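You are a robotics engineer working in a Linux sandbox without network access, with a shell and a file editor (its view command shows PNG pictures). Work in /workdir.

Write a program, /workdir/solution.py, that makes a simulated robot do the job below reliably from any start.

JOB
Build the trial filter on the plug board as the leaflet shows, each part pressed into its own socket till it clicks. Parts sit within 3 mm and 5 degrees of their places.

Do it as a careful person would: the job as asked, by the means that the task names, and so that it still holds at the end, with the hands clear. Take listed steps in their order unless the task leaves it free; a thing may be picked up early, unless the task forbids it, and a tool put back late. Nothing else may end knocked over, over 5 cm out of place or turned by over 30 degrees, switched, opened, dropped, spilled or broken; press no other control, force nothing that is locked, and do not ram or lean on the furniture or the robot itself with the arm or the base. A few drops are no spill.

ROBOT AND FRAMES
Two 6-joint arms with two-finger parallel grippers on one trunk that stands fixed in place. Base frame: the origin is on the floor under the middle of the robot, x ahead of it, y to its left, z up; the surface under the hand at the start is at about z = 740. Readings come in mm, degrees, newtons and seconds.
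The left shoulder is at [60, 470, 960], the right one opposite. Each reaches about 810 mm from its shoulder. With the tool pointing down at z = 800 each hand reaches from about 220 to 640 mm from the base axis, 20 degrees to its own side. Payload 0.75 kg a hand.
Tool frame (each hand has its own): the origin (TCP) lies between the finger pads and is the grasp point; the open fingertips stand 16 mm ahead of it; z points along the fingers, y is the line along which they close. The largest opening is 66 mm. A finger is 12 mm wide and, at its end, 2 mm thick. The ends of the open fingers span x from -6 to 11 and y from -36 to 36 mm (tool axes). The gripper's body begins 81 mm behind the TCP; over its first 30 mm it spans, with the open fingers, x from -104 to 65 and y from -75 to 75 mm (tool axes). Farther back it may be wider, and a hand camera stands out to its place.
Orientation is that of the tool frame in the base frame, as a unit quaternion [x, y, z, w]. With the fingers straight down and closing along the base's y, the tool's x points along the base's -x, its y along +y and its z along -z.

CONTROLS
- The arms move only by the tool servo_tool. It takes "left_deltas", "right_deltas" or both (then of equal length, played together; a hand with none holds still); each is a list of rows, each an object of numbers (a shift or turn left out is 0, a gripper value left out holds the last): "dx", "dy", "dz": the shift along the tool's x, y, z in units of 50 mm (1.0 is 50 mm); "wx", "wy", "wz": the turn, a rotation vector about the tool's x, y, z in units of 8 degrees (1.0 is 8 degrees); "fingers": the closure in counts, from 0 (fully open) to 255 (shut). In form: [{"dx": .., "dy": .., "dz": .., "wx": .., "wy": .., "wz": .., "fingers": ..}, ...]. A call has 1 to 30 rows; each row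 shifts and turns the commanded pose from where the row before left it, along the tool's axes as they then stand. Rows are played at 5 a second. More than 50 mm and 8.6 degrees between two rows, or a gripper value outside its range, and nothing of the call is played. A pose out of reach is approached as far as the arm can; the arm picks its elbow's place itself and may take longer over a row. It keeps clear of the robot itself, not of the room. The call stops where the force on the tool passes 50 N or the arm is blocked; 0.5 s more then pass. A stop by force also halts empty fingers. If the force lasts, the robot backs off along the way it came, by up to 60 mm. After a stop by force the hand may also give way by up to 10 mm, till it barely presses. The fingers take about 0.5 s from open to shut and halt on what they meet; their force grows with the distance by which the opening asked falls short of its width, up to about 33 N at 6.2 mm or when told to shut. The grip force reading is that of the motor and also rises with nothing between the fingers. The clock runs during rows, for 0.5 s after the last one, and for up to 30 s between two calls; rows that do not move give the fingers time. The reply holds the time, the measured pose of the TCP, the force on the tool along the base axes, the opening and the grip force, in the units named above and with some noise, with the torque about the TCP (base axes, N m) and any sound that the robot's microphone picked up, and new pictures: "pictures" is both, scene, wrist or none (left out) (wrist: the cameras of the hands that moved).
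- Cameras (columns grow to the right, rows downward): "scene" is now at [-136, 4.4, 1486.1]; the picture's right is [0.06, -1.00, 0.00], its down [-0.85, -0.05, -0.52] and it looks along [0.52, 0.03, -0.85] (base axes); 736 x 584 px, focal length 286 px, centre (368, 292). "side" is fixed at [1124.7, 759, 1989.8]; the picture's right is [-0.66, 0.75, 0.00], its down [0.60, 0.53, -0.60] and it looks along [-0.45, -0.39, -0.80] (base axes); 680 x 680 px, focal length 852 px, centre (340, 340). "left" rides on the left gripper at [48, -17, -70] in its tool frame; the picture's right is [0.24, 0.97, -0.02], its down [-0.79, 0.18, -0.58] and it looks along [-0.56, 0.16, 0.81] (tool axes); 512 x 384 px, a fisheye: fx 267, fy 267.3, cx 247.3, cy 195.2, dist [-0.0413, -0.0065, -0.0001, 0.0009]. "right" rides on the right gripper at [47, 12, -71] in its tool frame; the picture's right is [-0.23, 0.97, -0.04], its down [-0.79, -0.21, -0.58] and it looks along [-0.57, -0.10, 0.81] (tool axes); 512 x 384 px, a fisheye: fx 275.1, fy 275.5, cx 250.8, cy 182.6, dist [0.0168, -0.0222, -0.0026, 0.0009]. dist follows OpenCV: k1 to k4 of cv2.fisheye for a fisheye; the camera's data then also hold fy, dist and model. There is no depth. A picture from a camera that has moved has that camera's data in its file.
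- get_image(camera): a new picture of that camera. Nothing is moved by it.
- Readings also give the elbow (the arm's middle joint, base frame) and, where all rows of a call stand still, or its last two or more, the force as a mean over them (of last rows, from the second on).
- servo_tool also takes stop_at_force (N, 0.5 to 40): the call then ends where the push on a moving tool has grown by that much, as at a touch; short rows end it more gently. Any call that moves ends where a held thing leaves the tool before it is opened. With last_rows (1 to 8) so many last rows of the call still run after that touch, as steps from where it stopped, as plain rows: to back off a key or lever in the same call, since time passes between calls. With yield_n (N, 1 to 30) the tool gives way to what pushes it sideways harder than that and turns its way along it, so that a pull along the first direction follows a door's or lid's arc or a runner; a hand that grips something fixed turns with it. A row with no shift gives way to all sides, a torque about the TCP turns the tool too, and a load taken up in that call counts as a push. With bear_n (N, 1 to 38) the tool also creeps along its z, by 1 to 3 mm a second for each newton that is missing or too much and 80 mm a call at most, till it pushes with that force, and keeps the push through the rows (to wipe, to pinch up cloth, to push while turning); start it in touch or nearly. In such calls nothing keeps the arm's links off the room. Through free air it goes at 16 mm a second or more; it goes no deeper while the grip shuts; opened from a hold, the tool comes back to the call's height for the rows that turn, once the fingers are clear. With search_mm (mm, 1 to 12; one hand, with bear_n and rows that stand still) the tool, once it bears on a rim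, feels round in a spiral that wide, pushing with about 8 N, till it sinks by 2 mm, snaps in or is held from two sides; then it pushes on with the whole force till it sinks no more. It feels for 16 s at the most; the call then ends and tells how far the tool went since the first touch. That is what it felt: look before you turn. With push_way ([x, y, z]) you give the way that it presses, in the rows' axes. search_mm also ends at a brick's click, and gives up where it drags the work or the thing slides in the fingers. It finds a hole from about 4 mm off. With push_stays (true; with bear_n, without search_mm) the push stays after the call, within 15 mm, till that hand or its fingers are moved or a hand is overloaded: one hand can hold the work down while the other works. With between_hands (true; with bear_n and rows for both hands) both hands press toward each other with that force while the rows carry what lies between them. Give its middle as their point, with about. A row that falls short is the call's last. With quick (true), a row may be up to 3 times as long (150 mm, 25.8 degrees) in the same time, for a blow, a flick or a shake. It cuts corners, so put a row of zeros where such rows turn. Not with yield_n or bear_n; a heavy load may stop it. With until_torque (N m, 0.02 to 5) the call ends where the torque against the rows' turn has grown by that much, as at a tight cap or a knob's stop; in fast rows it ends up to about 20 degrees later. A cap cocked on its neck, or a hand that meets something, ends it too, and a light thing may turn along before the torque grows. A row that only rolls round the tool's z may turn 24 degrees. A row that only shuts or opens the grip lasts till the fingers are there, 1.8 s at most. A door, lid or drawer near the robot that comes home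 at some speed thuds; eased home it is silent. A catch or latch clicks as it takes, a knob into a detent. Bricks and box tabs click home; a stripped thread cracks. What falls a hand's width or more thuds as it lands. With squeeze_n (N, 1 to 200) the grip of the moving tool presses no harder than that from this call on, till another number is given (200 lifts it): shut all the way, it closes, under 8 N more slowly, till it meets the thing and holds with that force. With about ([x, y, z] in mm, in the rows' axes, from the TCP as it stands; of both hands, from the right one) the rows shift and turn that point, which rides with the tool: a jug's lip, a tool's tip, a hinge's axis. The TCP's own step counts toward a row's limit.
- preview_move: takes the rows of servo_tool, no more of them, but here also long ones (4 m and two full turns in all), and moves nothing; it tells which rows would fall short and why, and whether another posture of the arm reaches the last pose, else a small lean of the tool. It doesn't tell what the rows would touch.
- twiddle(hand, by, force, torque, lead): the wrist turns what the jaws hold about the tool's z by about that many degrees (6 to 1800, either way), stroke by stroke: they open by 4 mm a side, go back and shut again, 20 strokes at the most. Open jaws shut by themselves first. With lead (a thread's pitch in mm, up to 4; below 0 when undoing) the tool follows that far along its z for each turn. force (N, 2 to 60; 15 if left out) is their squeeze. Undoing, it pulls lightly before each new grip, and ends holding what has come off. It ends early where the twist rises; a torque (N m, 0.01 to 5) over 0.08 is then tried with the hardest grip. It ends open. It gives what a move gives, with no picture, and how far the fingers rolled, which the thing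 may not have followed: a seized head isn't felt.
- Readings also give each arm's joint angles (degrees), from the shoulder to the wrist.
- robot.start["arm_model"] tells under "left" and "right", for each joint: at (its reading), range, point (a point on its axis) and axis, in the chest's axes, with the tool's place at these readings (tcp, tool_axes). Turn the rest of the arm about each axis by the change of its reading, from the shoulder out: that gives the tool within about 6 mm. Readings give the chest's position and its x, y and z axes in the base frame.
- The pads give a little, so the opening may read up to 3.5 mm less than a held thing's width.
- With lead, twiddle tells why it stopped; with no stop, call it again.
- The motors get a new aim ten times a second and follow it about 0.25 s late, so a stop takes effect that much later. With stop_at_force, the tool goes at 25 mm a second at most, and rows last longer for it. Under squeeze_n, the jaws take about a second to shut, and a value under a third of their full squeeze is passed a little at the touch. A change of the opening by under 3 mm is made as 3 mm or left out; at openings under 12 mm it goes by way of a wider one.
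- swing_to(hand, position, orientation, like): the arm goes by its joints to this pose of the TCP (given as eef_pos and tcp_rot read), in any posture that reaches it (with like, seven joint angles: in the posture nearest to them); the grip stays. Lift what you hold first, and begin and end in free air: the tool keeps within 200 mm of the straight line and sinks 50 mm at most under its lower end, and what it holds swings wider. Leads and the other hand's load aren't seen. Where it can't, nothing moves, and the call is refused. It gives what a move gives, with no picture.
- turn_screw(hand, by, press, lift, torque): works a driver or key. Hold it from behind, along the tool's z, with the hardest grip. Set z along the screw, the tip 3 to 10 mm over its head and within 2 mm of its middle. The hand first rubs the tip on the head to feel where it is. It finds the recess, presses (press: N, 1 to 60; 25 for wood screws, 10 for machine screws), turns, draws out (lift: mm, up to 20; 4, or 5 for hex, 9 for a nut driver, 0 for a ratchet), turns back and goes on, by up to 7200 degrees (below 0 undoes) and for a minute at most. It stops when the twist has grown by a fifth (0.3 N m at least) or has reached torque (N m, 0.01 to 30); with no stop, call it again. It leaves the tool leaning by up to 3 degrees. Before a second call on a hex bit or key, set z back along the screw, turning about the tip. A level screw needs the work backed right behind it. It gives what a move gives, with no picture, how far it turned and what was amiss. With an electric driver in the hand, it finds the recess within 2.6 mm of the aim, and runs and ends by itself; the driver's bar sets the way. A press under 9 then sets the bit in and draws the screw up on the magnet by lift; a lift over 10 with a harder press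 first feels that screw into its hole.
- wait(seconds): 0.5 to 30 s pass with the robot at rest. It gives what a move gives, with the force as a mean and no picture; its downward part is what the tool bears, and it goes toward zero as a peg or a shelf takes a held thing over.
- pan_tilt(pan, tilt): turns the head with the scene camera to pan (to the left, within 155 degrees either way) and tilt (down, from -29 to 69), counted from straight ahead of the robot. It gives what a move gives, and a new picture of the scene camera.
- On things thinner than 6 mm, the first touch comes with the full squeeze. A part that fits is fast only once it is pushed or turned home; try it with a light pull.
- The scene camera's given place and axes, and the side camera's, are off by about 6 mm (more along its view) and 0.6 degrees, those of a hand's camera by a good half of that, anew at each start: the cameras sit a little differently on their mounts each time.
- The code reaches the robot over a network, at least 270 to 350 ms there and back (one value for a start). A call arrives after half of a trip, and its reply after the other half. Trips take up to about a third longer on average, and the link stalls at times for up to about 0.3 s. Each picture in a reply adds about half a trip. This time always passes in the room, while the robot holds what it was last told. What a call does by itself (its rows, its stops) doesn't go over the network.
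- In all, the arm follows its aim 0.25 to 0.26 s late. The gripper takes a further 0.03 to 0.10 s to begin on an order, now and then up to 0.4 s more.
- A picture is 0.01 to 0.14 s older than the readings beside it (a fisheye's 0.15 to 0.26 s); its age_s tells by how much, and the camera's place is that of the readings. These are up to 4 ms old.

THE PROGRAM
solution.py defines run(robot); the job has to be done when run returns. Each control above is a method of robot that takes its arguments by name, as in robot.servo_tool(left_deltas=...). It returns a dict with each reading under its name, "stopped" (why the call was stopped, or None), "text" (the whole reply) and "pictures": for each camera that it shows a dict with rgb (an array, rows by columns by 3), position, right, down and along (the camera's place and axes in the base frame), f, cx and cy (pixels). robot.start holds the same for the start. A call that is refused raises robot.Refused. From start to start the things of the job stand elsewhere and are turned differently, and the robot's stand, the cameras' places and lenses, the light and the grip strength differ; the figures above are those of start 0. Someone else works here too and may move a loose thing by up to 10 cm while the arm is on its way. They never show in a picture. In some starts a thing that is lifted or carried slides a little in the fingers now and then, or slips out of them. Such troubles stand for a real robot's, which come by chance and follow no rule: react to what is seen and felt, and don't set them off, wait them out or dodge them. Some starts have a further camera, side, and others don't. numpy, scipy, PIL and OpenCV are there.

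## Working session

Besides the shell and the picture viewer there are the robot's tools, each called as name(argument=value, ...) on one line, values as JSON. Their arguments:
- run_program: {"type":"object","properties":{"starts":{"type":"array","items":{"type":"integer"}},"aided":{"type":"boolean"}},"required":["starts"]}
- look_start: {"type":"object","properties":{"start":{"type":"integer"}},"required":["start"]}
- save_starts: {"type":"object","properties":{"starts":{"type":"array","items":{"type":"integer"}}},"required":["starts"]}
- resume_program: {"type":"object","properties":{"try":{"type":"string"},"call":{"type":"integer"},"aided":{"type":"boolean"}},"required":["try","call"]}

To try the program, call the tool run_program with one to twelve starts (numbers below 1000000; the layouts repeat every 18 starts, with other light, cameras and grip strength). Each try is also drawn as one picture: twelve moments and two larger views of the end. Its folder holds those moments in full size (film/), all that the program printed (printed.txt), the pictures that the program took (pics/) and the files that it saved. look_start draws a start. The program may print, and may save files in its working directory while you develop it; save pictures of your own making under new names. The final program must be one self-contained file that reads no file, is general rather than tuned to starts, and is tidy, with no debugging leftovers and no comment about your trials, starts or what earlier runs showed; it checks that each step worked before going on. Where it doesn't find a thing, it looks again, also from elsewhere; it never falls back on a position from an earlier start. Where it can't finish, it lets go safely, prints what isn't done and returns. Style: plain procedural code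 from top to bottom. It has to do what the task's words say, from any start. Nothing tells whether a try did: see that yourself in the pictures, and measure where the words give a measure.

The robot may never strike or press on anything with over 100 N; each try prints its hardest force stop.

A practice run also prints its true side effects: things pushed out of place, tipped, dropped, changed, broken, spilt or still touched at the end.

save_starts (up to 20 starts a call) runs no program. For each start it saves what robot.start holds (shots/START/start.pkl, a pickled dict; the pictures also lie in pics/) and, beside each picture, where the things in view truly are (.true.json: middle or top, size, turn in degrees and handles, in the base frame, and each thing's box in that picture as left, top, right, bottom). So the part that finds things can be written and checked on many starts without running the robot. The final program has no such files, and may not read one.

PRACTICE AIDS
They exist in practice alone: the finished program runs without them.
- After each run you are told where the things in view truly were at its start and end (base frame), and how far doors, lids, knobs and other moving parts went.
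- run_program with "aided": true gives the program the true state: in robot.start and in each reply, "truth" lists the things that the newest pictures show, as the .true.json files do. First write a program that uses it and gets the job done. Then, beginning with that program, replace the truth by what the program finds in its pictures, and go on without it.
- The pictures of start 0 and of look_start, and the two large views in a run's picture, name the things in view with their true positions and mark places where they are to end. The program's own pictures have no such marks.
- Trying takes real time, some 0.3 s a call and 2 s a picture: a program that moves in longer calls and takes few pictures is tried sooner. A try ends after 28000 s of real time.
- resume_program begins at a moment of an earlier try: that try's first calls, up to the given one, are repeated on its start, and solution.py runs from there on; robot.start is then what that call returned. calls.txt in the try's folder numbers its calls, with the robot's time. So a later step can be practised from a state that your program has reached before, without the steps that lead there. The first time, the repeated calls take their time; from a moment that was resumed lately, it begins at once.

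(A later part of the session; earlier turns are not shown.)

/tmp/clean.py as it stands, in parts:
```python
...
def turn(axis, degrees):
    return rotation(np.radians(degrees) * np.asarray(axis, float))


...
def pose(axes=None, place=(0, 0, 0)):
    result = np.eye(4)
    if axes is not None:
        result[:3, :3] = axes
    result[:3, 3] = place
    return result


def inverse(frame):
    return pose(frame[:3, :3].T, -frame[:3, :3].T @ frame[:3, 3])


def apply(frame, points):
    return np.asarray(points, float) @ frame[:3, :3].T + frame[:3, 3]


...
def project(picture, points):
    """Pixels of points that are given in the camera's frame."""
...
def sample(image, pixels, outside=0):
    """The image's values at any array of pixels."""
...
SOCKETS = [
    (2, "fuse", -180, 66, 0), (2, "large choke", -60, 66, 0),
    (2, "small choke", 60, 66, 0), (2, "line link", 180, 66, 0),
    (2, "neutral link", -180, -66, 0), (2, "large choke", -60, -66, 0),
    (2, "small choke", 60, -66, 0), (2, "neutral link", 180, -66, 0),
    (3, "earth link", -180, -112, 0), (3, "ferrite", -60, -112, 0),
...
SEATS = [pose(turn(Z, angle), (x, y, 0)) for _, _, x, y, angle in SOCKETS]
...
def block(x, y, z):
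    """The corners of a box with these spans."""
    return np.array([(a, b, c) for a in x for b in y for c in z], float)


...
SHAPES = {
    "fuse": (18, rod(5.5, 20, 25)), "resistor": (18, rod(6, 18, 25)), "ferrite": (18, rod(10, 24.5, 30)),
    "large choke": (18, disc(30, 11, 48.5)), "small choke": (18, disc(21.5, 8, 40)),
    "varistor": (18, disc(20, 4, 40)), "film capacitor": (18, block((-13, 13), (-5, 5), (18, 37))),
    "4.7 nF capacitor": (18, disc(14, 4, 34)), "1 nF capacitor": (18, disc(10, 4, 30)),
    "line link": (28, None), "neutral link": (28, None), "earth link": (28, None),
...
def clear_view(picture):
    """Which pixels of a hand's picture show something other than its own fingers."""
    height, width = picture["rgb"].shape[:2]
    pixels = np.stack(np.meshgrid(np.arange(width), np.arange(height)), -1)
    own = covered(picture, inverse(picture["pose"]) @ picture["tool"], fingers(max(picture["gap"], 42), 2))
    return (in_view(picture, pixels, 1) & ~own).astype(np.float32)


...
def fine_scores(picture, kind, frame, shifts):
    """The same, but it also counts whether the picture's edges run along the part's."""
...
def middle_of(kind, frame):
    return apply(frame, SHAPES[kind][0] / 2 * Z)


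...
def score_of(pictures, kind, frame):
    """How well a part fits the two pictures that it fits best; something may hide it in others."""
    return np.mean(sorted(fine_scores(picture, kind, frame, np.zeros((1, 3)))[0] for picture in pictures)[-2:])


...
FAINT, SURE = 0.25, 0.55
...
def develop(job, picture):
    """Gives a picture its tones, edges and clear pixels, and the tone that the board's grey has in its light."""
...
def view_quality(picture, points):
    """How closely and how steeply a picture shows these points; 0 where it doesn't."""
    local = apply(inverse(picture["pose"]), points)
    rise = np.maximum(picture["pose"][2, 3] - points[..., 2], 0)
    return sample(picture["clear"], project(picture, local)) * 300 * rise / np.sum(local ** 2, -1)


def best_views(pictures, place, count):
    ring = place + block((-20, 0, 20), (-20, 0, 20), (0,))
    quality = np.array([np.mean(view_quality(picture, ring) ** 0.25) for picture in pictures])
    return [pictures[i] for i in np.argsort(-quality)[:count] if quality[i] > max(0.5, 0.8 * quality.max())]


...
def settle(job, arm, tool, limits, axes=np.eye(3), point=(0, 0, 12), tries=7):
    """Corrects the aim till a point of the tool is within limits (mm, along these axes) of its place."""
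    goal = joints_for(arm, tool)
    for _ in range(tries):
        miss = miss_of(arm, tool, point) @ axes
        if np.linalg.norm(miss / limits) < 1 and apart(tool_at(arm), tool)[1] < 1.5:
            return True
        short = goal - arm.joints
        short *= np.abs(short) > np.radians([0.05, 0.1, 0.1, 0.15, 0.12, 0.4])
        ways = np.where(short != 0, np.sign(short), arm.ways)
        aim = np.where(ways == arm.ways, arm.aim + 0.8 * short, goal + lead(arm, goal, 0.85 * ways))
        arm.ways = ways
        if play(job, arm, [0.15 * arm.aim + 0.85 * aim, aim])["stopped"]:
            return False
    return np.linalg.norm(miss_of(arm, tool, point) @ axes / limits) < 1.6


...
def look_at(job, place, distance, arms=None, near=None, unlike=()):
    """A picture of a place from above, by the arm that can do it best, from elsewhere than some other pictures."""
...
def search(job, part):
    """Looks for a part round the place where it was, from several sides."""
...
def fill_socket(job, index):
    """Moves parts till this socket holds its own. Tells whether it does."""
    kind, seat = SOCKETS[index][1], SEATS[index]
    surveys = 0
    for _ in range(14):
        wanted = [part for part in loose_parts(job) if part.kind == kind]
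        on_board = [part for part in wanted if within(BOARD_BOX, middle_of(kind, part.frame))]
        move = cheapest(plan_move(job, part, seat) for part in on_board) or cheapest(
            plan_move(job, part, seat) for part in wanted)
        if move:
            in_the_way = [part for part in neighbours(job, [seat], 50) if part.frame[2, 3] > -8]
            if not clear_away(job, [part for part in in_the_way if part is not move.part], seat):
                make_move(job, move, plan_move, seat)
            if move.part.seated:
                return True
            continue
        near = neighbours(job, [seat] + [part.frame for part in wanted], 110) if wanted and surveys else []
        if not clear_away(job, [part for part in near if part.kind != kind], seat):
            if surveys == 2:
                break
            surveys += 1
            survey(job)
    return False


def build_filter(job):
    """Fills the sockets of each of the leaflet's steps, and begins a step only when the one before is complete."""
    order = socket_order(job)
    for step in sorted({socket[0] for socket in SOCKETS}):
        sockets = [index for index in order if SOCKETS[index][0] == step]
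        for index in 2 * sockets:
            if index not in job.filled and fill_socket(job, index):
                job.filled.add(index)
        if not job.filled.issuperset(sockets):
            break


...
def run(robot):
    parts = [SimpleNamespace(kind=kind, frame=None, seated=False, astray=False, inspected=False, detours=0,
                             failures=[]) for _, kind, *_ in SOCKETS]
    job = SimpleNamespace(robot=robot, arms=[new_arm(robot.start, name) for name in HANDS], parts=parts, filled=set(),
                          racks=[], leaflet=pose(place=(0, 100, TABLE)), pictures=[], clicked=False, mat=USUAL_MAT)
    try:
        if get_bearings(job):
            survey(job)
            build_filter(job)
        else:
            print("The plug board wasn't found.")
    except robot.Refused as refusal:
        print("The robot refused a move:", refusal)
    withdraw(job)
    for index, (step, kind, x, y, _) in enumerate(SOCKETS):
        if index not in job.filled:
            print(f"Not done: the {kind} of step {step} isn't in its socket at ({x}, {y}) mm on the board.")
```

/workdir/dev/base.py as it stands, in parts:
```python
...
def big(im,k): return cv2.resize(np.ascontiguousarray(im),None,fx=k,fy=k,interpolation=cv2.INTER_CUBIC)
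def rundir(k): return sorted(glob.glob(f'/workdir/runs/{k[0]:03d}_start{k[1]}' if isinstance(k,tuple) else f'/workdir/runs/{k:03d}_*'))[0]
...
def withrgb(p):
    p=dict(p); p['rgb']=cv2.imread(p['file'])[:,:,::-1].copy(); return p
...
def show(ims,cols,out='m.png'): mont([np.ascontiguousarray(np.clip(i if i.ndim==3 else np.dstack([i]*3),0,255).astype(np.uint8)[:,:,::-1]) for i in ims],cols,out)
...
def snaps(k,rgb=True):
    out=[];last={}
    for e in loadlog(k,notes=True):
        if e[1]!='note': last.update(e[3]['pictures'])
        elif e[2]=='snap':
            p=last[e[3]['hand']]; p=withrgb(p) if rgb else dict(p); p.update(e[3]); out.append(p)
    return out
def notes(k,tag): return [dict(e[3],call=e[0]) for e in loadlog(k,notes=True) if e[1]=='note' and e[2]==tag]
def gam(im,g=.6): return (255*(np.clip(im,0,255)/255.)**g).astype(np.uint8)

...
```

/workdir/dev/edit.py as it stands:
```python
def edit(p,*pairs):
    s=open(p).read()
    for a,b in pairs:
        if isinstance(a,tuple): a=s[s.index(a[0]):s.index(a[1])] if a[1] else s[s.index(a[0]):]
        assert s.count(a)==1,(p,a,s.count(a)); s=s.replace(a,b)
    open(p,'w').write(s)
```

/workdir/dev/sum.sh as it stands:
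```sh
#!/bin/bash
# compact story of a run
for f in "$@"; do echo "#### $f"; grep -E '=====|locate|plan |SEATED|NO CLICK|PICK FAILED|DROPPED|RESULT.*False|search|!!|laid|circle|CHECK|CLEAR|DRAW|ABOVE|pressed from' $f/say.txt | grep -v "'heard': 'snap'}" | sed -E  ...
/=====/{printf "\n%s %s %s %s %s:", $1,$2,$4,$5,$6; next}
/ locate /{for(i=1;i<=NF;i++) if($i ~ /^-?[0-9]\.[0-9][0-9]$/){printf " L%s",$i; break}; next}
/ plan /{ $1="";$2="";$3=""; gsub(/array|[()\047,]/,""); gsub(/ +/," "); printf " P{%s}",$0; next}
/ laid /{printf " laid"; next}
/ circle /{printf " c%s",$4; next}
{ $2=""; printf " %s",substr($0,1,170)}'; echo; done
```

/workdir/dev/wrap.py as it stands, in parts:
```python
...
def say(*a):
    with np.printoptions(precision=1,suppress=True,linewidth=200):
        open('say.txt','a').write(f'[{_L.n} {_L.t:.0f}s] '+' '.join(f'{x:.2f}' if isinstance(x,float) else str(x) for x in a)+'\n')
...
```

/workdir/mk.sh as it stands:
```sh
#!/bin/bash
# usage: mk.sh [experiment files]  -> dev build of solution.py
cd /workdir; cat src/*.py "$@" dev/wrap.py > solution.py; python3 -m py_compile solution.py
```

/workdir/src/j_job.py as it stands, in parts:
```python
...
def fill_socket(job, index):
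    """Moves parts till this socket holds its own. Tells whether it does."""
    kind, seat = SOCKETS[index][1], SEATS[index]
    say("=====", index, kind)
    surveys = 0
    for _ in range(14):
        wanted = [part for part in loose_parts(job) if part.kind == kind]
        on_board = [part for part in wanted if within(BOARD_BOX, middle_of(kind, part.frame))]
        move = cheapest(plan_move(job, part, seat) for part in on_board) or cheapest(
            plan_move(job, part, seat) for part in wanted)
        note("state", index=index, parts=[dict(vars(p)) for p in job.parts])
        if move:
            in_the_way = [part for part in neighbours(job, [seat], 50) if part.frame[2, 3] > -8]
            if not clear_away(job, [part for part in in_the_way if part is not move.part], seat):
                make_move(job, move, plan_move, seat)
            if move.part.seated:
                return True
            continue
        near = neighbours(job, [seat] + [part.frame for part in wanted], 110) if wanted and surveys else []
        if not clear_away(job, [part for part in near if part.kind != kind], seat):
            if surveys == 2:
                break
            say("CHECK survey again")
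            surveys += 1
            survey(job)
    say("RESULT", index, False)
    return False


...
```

```bash
cd /workdir && cat > dev/odd.sh <<'E'
#!/bin/bash
# only the sockets with something unusual
for f in "$@"; do echo "## $(basename $f) seated $(grep -c '] SEATED' $f/say.txt) snaps $(grep -c "heard.*snap" $f/say.txt) hovers $(grep -c '] hover' $f/say.txt) laid $(grep -c '] laid' $f/say.txt)"; dev/sum.sh $f | grep -E 'NO CLICK|PICK FAILED|DROPPED|RESULT|search|!!|CHECK|CLEAR|NOT SEATED' | sed -E 's/\(array\(//g; s/array//g; s/[()]//g; s/ +/ /g' | cut -c1-${W:-420}; done
E
chmod +x dev/odd.sh; dev/odd.sh runs/022_start7* runs/022_start8[2-9]; ls runs/022_start74/film
```

```text
## 022_start74 seated 20 snaps 20 hovers 20 laid 18
## 022_start75 seated 20 snaps 20 hovers 20 laid 18
[41 128s] 0 fuse : L0.88 P{ right 54 42 2.2 3.0 [ 40. -51.]} [47 PICK FAILED [49 search fuse 0.81 [ 265.9 -180.4 -16.5] [52 search inspect fuse 0.82 [ 266.5, -180.3, -16.5], [ 0., 1., -0.] P{ right 46 46 0.1 0.9 [ 80. -51.]} laid L0.61 P{ left 72 46 0.2 0.3 False} [78 SEATED
## 022_start76 seated 20 snaps 20 hovers 20 laid 17
[41 134s] 0 fuse : L0.66 P{ right 33 40 1.5 2.4 [ 62. -21.]} [47 PICK FAILED [49 search fuse 0.59 [255. -8.7 -16.5] [52 search inspect fuse 0.68 [253.2, -9.8, -15. ], [-0.1, 1. , 0.2] P{ right 40 40 1.1 1.9 [ 42. -21.]} laid L0.70 P{ left 72 46 0.2 0.3 False} [75 SEATED
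## 022_start77 seated 20 snaps 20 hovers 20 laid 16
[73 214s] 1 large choke: L0.68 P{ right 50 46 0.1 0.9 [100. -51.]} [79 !! {'stopped': 'stopped in row 5 right hand: the held thing left the tool; the commanded pose is now the measured one'} [79 DROPPED [452.1 216.1 53.4] [81 search large choke 0.68 [405.7 214.6 -16.5] [84 search inspect large choke 0.64 [405.9, 215.1, -15.5], [ 0. , 1. , -0.1] P{ right 52 46 0.1 0.9 [ 80. -51.]} laid L0.73 P{ left 72 46 0.2 0.3 Fals
[154 418s] 5 large choke: L0.66 P{ left 41 46 0.3 1.1 [-24. -52.]} [166 PICK FAILED [168 search large choke 0.75 [-238.9 179.6 -16.5] [171 search inspect large choke 0.76 [-238.8, 179.6, -16.7], [-0., 1., -0.] P{ left 52 42 2.4 3.2 [ 38. -51.]} laid L0.68 P{ left 72 46 0.2 0.3 False} c1.50 c3 [205 SEATED
## 022_start78 seated 20 snaps 20 hovers 20 laid 16
[221 565s] 7 neutral link: L0.86 P{ right 64 46 0.6 1.0 False} [227 PICK FAILED [229 search neutral link 0.68 [ 193.6 -187.1 -16.5] [232 search inspect neutral link 0.87 [ 193.4, -187. , -16.6], [-0., 1., -0.] P{ right 44 46 0.1 0.8 [184. -76.]} laid L0.84 P{ right 72 46 0.2 0.3 False} [254 SEATED
[359 907s] 15 film capacitor: L0.83 P{ right 68 46 0.2 0.7 False} [378 NO CLICK 1.33 [382 ABOVE [-1.9 -0.3 5.9] 25.90 [ 2.9 -3.1 2.2] [383 pressed from above 26.20 True [385 SEATED
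## 022_start82 seated 20 snaps 20 hovers 20 laid 17
[493 1178s] 13 resistor : L0.87 P{ left 68 46 0.2 0.4 False} [520 NO CLICK 2.84 [531 ABOVE [-0.3 0.5 3.3] 21.90 [-1.6 -2.4 2.2] [533 pressed from above 21.90 True [535 SEATED
## 022_start86 seated 20 snaps 20 hovers 20 laid 18
## 022_start87 seated 20 snaps 20 hovers 20 laid 18
[295 766s] 19 1 nF: L0.91 P{ right 46 46 0.1 1.5 [120. -81.]} laid L0.85 P{ left 68 46 0.2 0.9 False} [326 NO CLICK -1.80 [332 ABOVE [1. 0.6 5.7] 21.80 [-5.2 -4.9 3.2] [338 pressed from above 21.80 True [340 SEATED
[340 875s] 17 4.7 nF: L0.85 P{ left 43 46 0.1 0.9 [-126. -102.]} laid L0.90 P{ left 72 46 0.2 0.4 False} [366 NO CLICK -1.01 [372 ABOVE [ 0.2 -0.6 6.9] 21.80 [-1.1 -2.5 6. ] [377 pressed from above 21.80 True [379 SEATED
[379 969s] 16 4.7 nF: L0.79 P{ right 449 46 2.3 3.7 [120. -81.]} laid L0.84 P{ left 70 46 0.2 0.9 False} [406 NO CLICK -1.16 [410 ABOVE [-0.2 -0.4 5.8] 21.80 [-0.2 0.3 2.7] [414 pressed from above 21.80 True [416 SEATED
## 022_start89 seated 20 snaps 20 hovers 20 laid 18
[378 970s] 15 film capacitor: L0.92 P{ left 66 46 0.4 0.7 False} c1.50 c3 [406 NO CLICK 2.30 [410 ABOVE [0.8 0.5 5.8] 26.90 [-0.7 0. 0.9] [412 pressed from above 26.90 True [414 SEATED
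[484 1209s] 12 varistor : L0.94 P{ right 46 46 0.1 0.9 [ 144. -100.]} [490 PICK FAILED [492 search varistor 0.85 [ 495. -147.7 -16.5] [495 search inspect varistor 0.95 [ 495. , -147.5, -16.7], [ 0., 1., -0.] P{ right 46 46 0.1 0.9 [ 144. -100.]} laid L0.92 P{ left 72 46 0.2 0.3 False} [524 SEATED
[550 1370s] 9 ferrite : L0.81 P{ left 45 46 0.1 0.9 [ -4. -100.]} laid L0.58 P{ left 72 46 0.2 0.3 False} [573 NO CLICK -0.09 [582 ABOVE [0.9 2.2 4.2] 25.00 [-1.1 -2.2 6.5] [587 pressed from above 25.40 True [589 SEATED
00_0s.png
01_51s.png
02_91s.png
03_169s.png
04_266s.png
05_371s.png
06_575s.png
07_749s.png
08_927s.png
09_1145s.png
10_1341s.png
11_1609s.png
```

View /workdir/runs/022_start74/film.png

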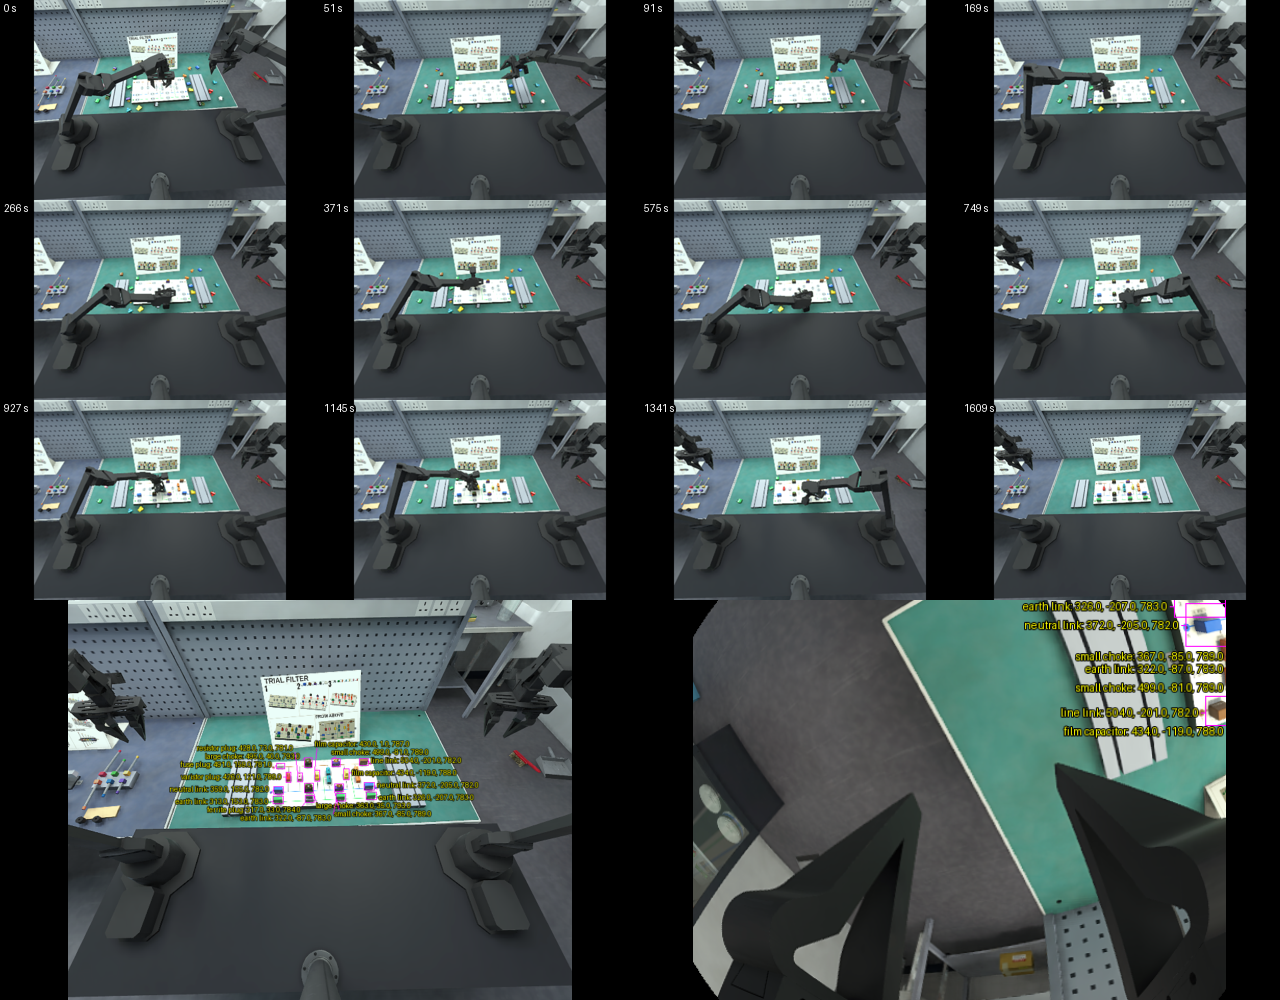

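```bash
cd /workdir && cat > dev/x3.py <<'E'
from t17 import *
k=(22,int(sys.argv[1])); A=notes(k,'arms')[0]; S=snaps(k,rgb=False)
Lf=A['leaflet']@pose(turn(X,-26))
u,w=np.meshgrid(np.arange(-220,220,.6),np.arange(320,-10,-.6)); P=apply(Lf,np.stack([u,0*u,w],-1))
def q(p):
    l=apply(inverse(p['pose']),P[::40,::40]); p=withrgb(p); return np.mean(sample(clear_view(p),project(p,l))/np.linalg.norm(l,axis=-1)**.5)
p=withrgb(max(S,key=q)); im=sample(p['rgb'],project(p,apply(inverse(p['pose']),P)))
job=SimpleNamespace(mat=S[-1]['jobmat']); T=[withrgb(p) for p in S[-6:]]
ims=[im,big(gam(T[-1]['rgb'],.8),1.43)]
show(ims,2)
E
cd dev; python3 x3.py 74
```

```text
(no output)
```

View /workdir/m.png

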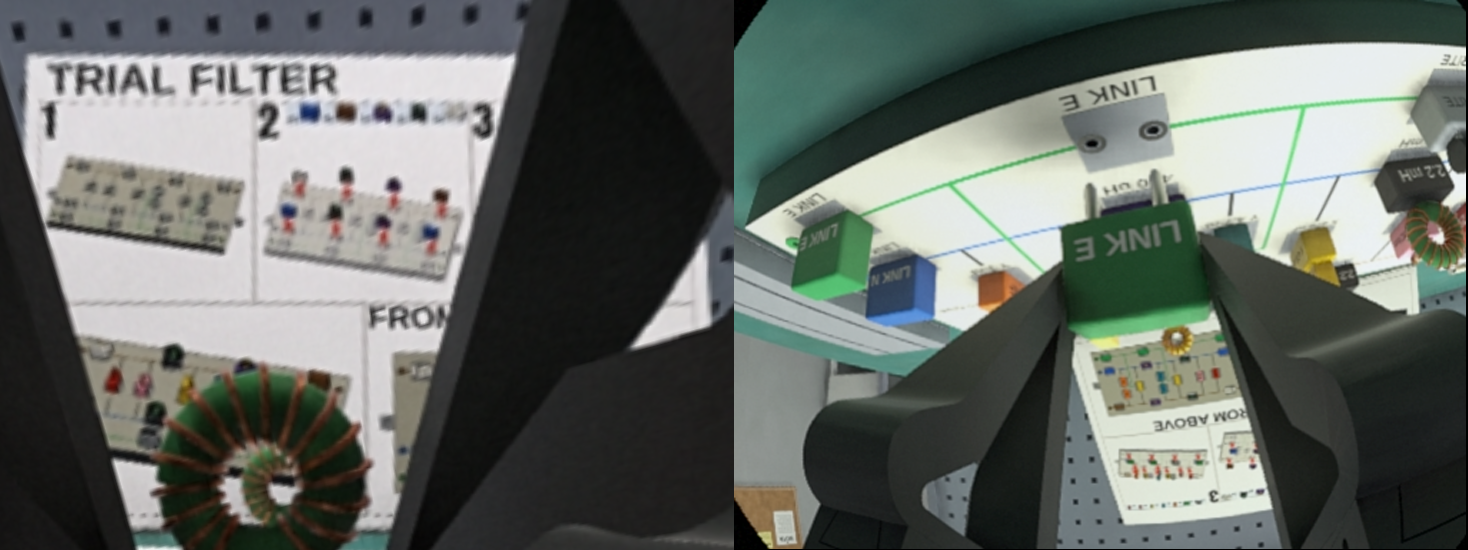

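```bash
cd /workdir && cat > dev/x4.py <<'E'
from t17 import *
import re
R={}
for s in (74,75,76,77,78,82,86,87,89):
    k=(22,s); when={}; cur=None
    for l in open(rundir(k)+'/say.txt'):
        m=re.match(r'\[(\d+) \d+s\] (=====|SEATED) ?(\d+)?',l)
        if m and m.group(2)=='=====': cur=int(m.group(3))
        elif m: when[cur]=int(m.group(1))
    for p in snaps(k,rgb=False):
        if p['gap']<60 or p['call']<42 or abs(p['pose'][0,3])>300: continue
        p=withrgb(p); develop(SimpleNamespace(mat=p['jobmat']),p)
        for i,seat in enumerate(SEATS):
            kind=SOCKETS[i][1]; ring=apply(seat,block((-20,0,20),(-12,0,12),(0,30)))
            q=view_quality(p,ring).min()
            if q>1.0: R.setdefault((kind,when[i]<p['call']),[]).append(score_of([p],kind,seat) if 0 else fine_scores(p,kind,seat,block(*[(-.7,0,.7)]*3)).max())
for kind in SHAPES:
    print(f'{kind:18}',*[f'{"full" if f else "empty"} n={len(R[kind,f])} {np.percentile(R[kind,f],[0,5,50,95,100])}' for f in (True,False) if (kind,f) in R])
E
cd dev; python3 x4.py
```

```text
fuse               full n=2 [0.33 0.33 0.35 0.37 0.38]
resistor           full n=2 [0.66 0.66 0.69 0.72 0.72] empty n=20 [-0.16 -0.14 -0.09  0.11  0.34]
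ferrite            empty n=18 [-0.2  -0.18  0.01  0.06  0.06]
large choke        full n=27 [0.39 0.48 0.58 0.67 0.72] empty n=4 [-0.3  -0.28 -0.17 -0.11 -0.1 ]
small choke        full n=8 [0.54 0.55 0.62 0.73 0.75] empty n=13 [-0.3  -0.29 -0.22 -0.09  0.01]
varistor           full n=2 [0.75 0.76 0.78 0.81 0.81] empty n=32 [-0.25 -0.21 -0.14 -0.08 -0.05]
film capacitor     full n=26 [0.63 0.66 0.78 0.82 0.82] empty n=36 [-0.32 -0.31 -0.15 -0.07 -0.07]
4.7 nF capacitor   full n=18 [0.53 0.59 0.7  0.85 0.87] empty n=40 [-0.29 -0.28 -0.2  -0.12 -0.05]
1 nF capacitor     full n=31 [0.51 0.52 0.63 0.76 0.8 ] empty n=30 [-0.25 -0.2  -0.12 -0.07 -0.01]
line link          full n=3 [0.66 0.67 0.8  0.82 0.82]
neutral link       full n=31 [0.37 0.39 0.46 0.65 0.78] empty n=28 [-0.37 -0.35 -0.18 -0.05 -0.02]
earth link         full n=1 [0.7 0.7 0.7 0.7 0.7] empty n=78 [-0.39 -0.37 -0.24 -0.08  0.46]
```

```bash
cd /workdir && cp -r src src_ctx7_b && python3 - <<'E'
import sys; sys.path.insert(0,'dev')
from edit import edit
open('src/h_look.py','a').write('''

def seen_in_place(job, pictures, part):
    """Whether a part is seen where it was left; if not in these pictures, then in more from elsewhere."""
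    place, shifts = middle_of(part.kind, part.frame), block(*[(-0.7, 0, 0.7)] * 3)
    for attempt in range(3):
        if attempt:
            pictures += filter(None, [look_at(job, place, 185, unlike=pictures)])
        scores = [fine_scores(view, part.kind, part.frame, shifts).max() for view in best_views(pictures, place, 4)]
        say("in place", part.kind, np.array(scores) * 100)
        if max(scores, default=0) > FAINT / 2:
            return True
    return False


def check_sockets(job):
    """Looks over the board; a socket whose part isn't seen in it no longer counts as filled."""
    pictures = list(filter(None, (look_at(job, np.array([x, -20, 0]), 230) for x in (-140, 0, 140))))
    for index, part in list(job.filled.items()):
        if not seen_in_place(job, pictures, part):
            say("CHECK not in place", index)
            del job.filled[index]
            part.seated = False
            search(job, part)
''')
edit('src/j_job.py',
('''    """Moves parts till this socket holds its own. Tells whether it does."""''','''    """Moves parts till this socket holds its own, or till nothing more can be tried."""'''),
('''                return True
            continue
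''','''                job.filled[index] = move.part
                return
            continue
'''),
('''    say("RESULT", index, False)
    return False
''','''    say("RESULT", index, False)
'''),
('''        sockets = [index for index in order if SOCKETS[index][0] == step]
        for index in 2 * sockets:
            if index not in job.filled and fill_socket(job, index):
                job.filled.add(index)
        if not job.filled.issuperset(sockets):
            break
''','''        if not fill_sockets(job, [index for index in order if SOCKETS[index][0] <= step]):
            break
'''),
('''def build_filter(job):
''','''def fill_sockets(job, sockets):
    """Fills these sockets, checks them by sight, and tries once more any that are empty. Tells whether all are full."""
    for _ in range(2):
        for index in sockets:
            if index not in job.filled:
                fill_socket(job, index)
        check_sockets(job)
        if all(index in job.filled for index in sockets):
            return True
    return False


def build_filter(job):
'''),
('filled=set(),','filled={},'))
E
python3 dev/final.py /tmp/clean.py; for a in "75 42 48" "76 42 48" "77 74 81" "77 160 167" "78 222 228" "89 485 491"; do set -- $a; echo "# $1"; dev/seg.sh runs/022_start$1 $2 $3 | cut -c1-150; grep -m1 "survey fuse" runs/022_start$1/say.txt | grep -q . ; done; grep -E "survey (fuse)" runs/022_start7[56]/say.txt; grep "survey large" runs/022_start77/say.txt; grep "survey neutral" runs/022_start78/say.txt; grep "survey vari" runs/022_start89/say.txt; cd dev; python3 v3.py 22 77 77 80
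```

```text
unused globals {'_'}
UNDEFINED in withdraw {'refusal'}
UNDEFINED in run {'refusal'}
2006 lines; long: []
# 75
43 locate fuse 0.88 [-0.6 0. 0. -0. 0. -0.6]
43 plan ('right', 54, 42, 2.2, 3.0, ([ 40., -51.]))
45 reached [-0. -0.4 -0.4] [ 2.4 -0.9 2. ]
46 shut 0.00 34.00 [-0. -0.4 -0.4]
47 PICK FAILED
# 76
43 locate fuse 0.66 [-0.3 -1.2 0. 0. 0. 3. ]
43 plan ('right', 33, 40, 1.5, 2.4, ([ 62., -21.]))
47 reached [-1.5 2.3 19.1] [ 11. -17.6 35. ]
47 PICK FAILED
# 77
75 locate large choke 0.68 [0. 0.8 0. 0. 0. 0. ]
75 plan ('right', 50, 46, 0.1, 0.9, ([100., -51.]))
77 reached [-0.5 -0.5 0.2] [ 0.3 -7.7 1.6]
78 shut 33.20 34.00 [-1.6 0.2 0.3]
79 !! {'stopped': 'stopped in row 5 (right hand): the held thing left the tool; the commanded pose is now the measured one'}
79 DROPPED [452.1 216.1 53.4]
81 search large choke 0.68 [405.7 214.6 -16.5]
# 77
161 reached [-0.5 0.2 2.1] [-0.3 -2.6 0.6]
165 shut 0.00 34.00 [ 0. -1.4 1.8]
166 PICK FAILED
# 78
223 locate neutral link 0.86 [-0.3 0.7 -0. -0. -0. 0.2]
223 plan ('right', 64, 46, 0.6, 1.0, False)
225 reached [-0.1 -0.5 -0.4] [ 2.9 -3.7 2.7]
226 shut 0.00 34.00 [ 0. 0.3 -0.9]
227 PICK FAILED
# 89
486 locate varistor 0.94 [ 0.6 -0. 0. -0. 0. -0. ]
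486 plan ('right', 46, 46, 0.1, 0.9, ([ 144., -100.]))
488 reached [ 0.9 0.6 -0.3] [0.2 1. 1.6]
489 shut 0.00 34.00 [ 1.3 -0.4 -1.5]
490 PICK FAILED
runs/022_start75/say.txt:[41 128s] survey fuse 0.81 [ 300.8 -181.4  -16.5]
runs/022_start76/say.txt:[41 134s] survey fuse 0.40 [254.8  -7.7 -16.5]
[41 126s] survey large choke 0.70 [-300.3  206.1  -16.6]
[41 126s] survey large choke 0.69 [443.3 226.3 -16.6]
[41 130s] survey neutral link 0.82 [ 270.  -179.3  -16.5]
[41 130s] survey neutral link 0.77 [492.2 109.  -16.6]
[41 129s] survey varistor 0.82 [479.8 -71.6 -16.6]
77 servo_tool 5 227.9 [677.4, -379.8, 768.3] [-7.7, -0.4, 1.6] 45.8 0.1 [7.5, 62.7, 0.0, 42.9, 2.8, 62.5, 143.8] None None
78 servo_tool 1 229.1 [678.1, -378.7, 768.4] [-3.5, -0.9, -0.3] 33.2 33.0 [7.6, 62.7, 0.0, 42.9, 2.9, 62.3, 143.8] None None
79 servo_tool 5 231.2 [678.4, -379.3, 828.8] [1.3, 0.2, -2.3] 0.0 24.4 [7.6, 58.2, 0.0, 40.2, 2.6, 69.5, 144.2] None stopped in row 5 (right hand): the held thing left the tool;
80 swing_to 0 232.3 [678.3, -379.1, 827.5] [7.4, 1.3, -0.1] 0.0 23.6 [7.6, 58.2, 0.0, 40.3, 2.5, 69.4, 144.3] None None
```

```bash
cd /workdir && ./mk.sh
```

```text
(no output)
```

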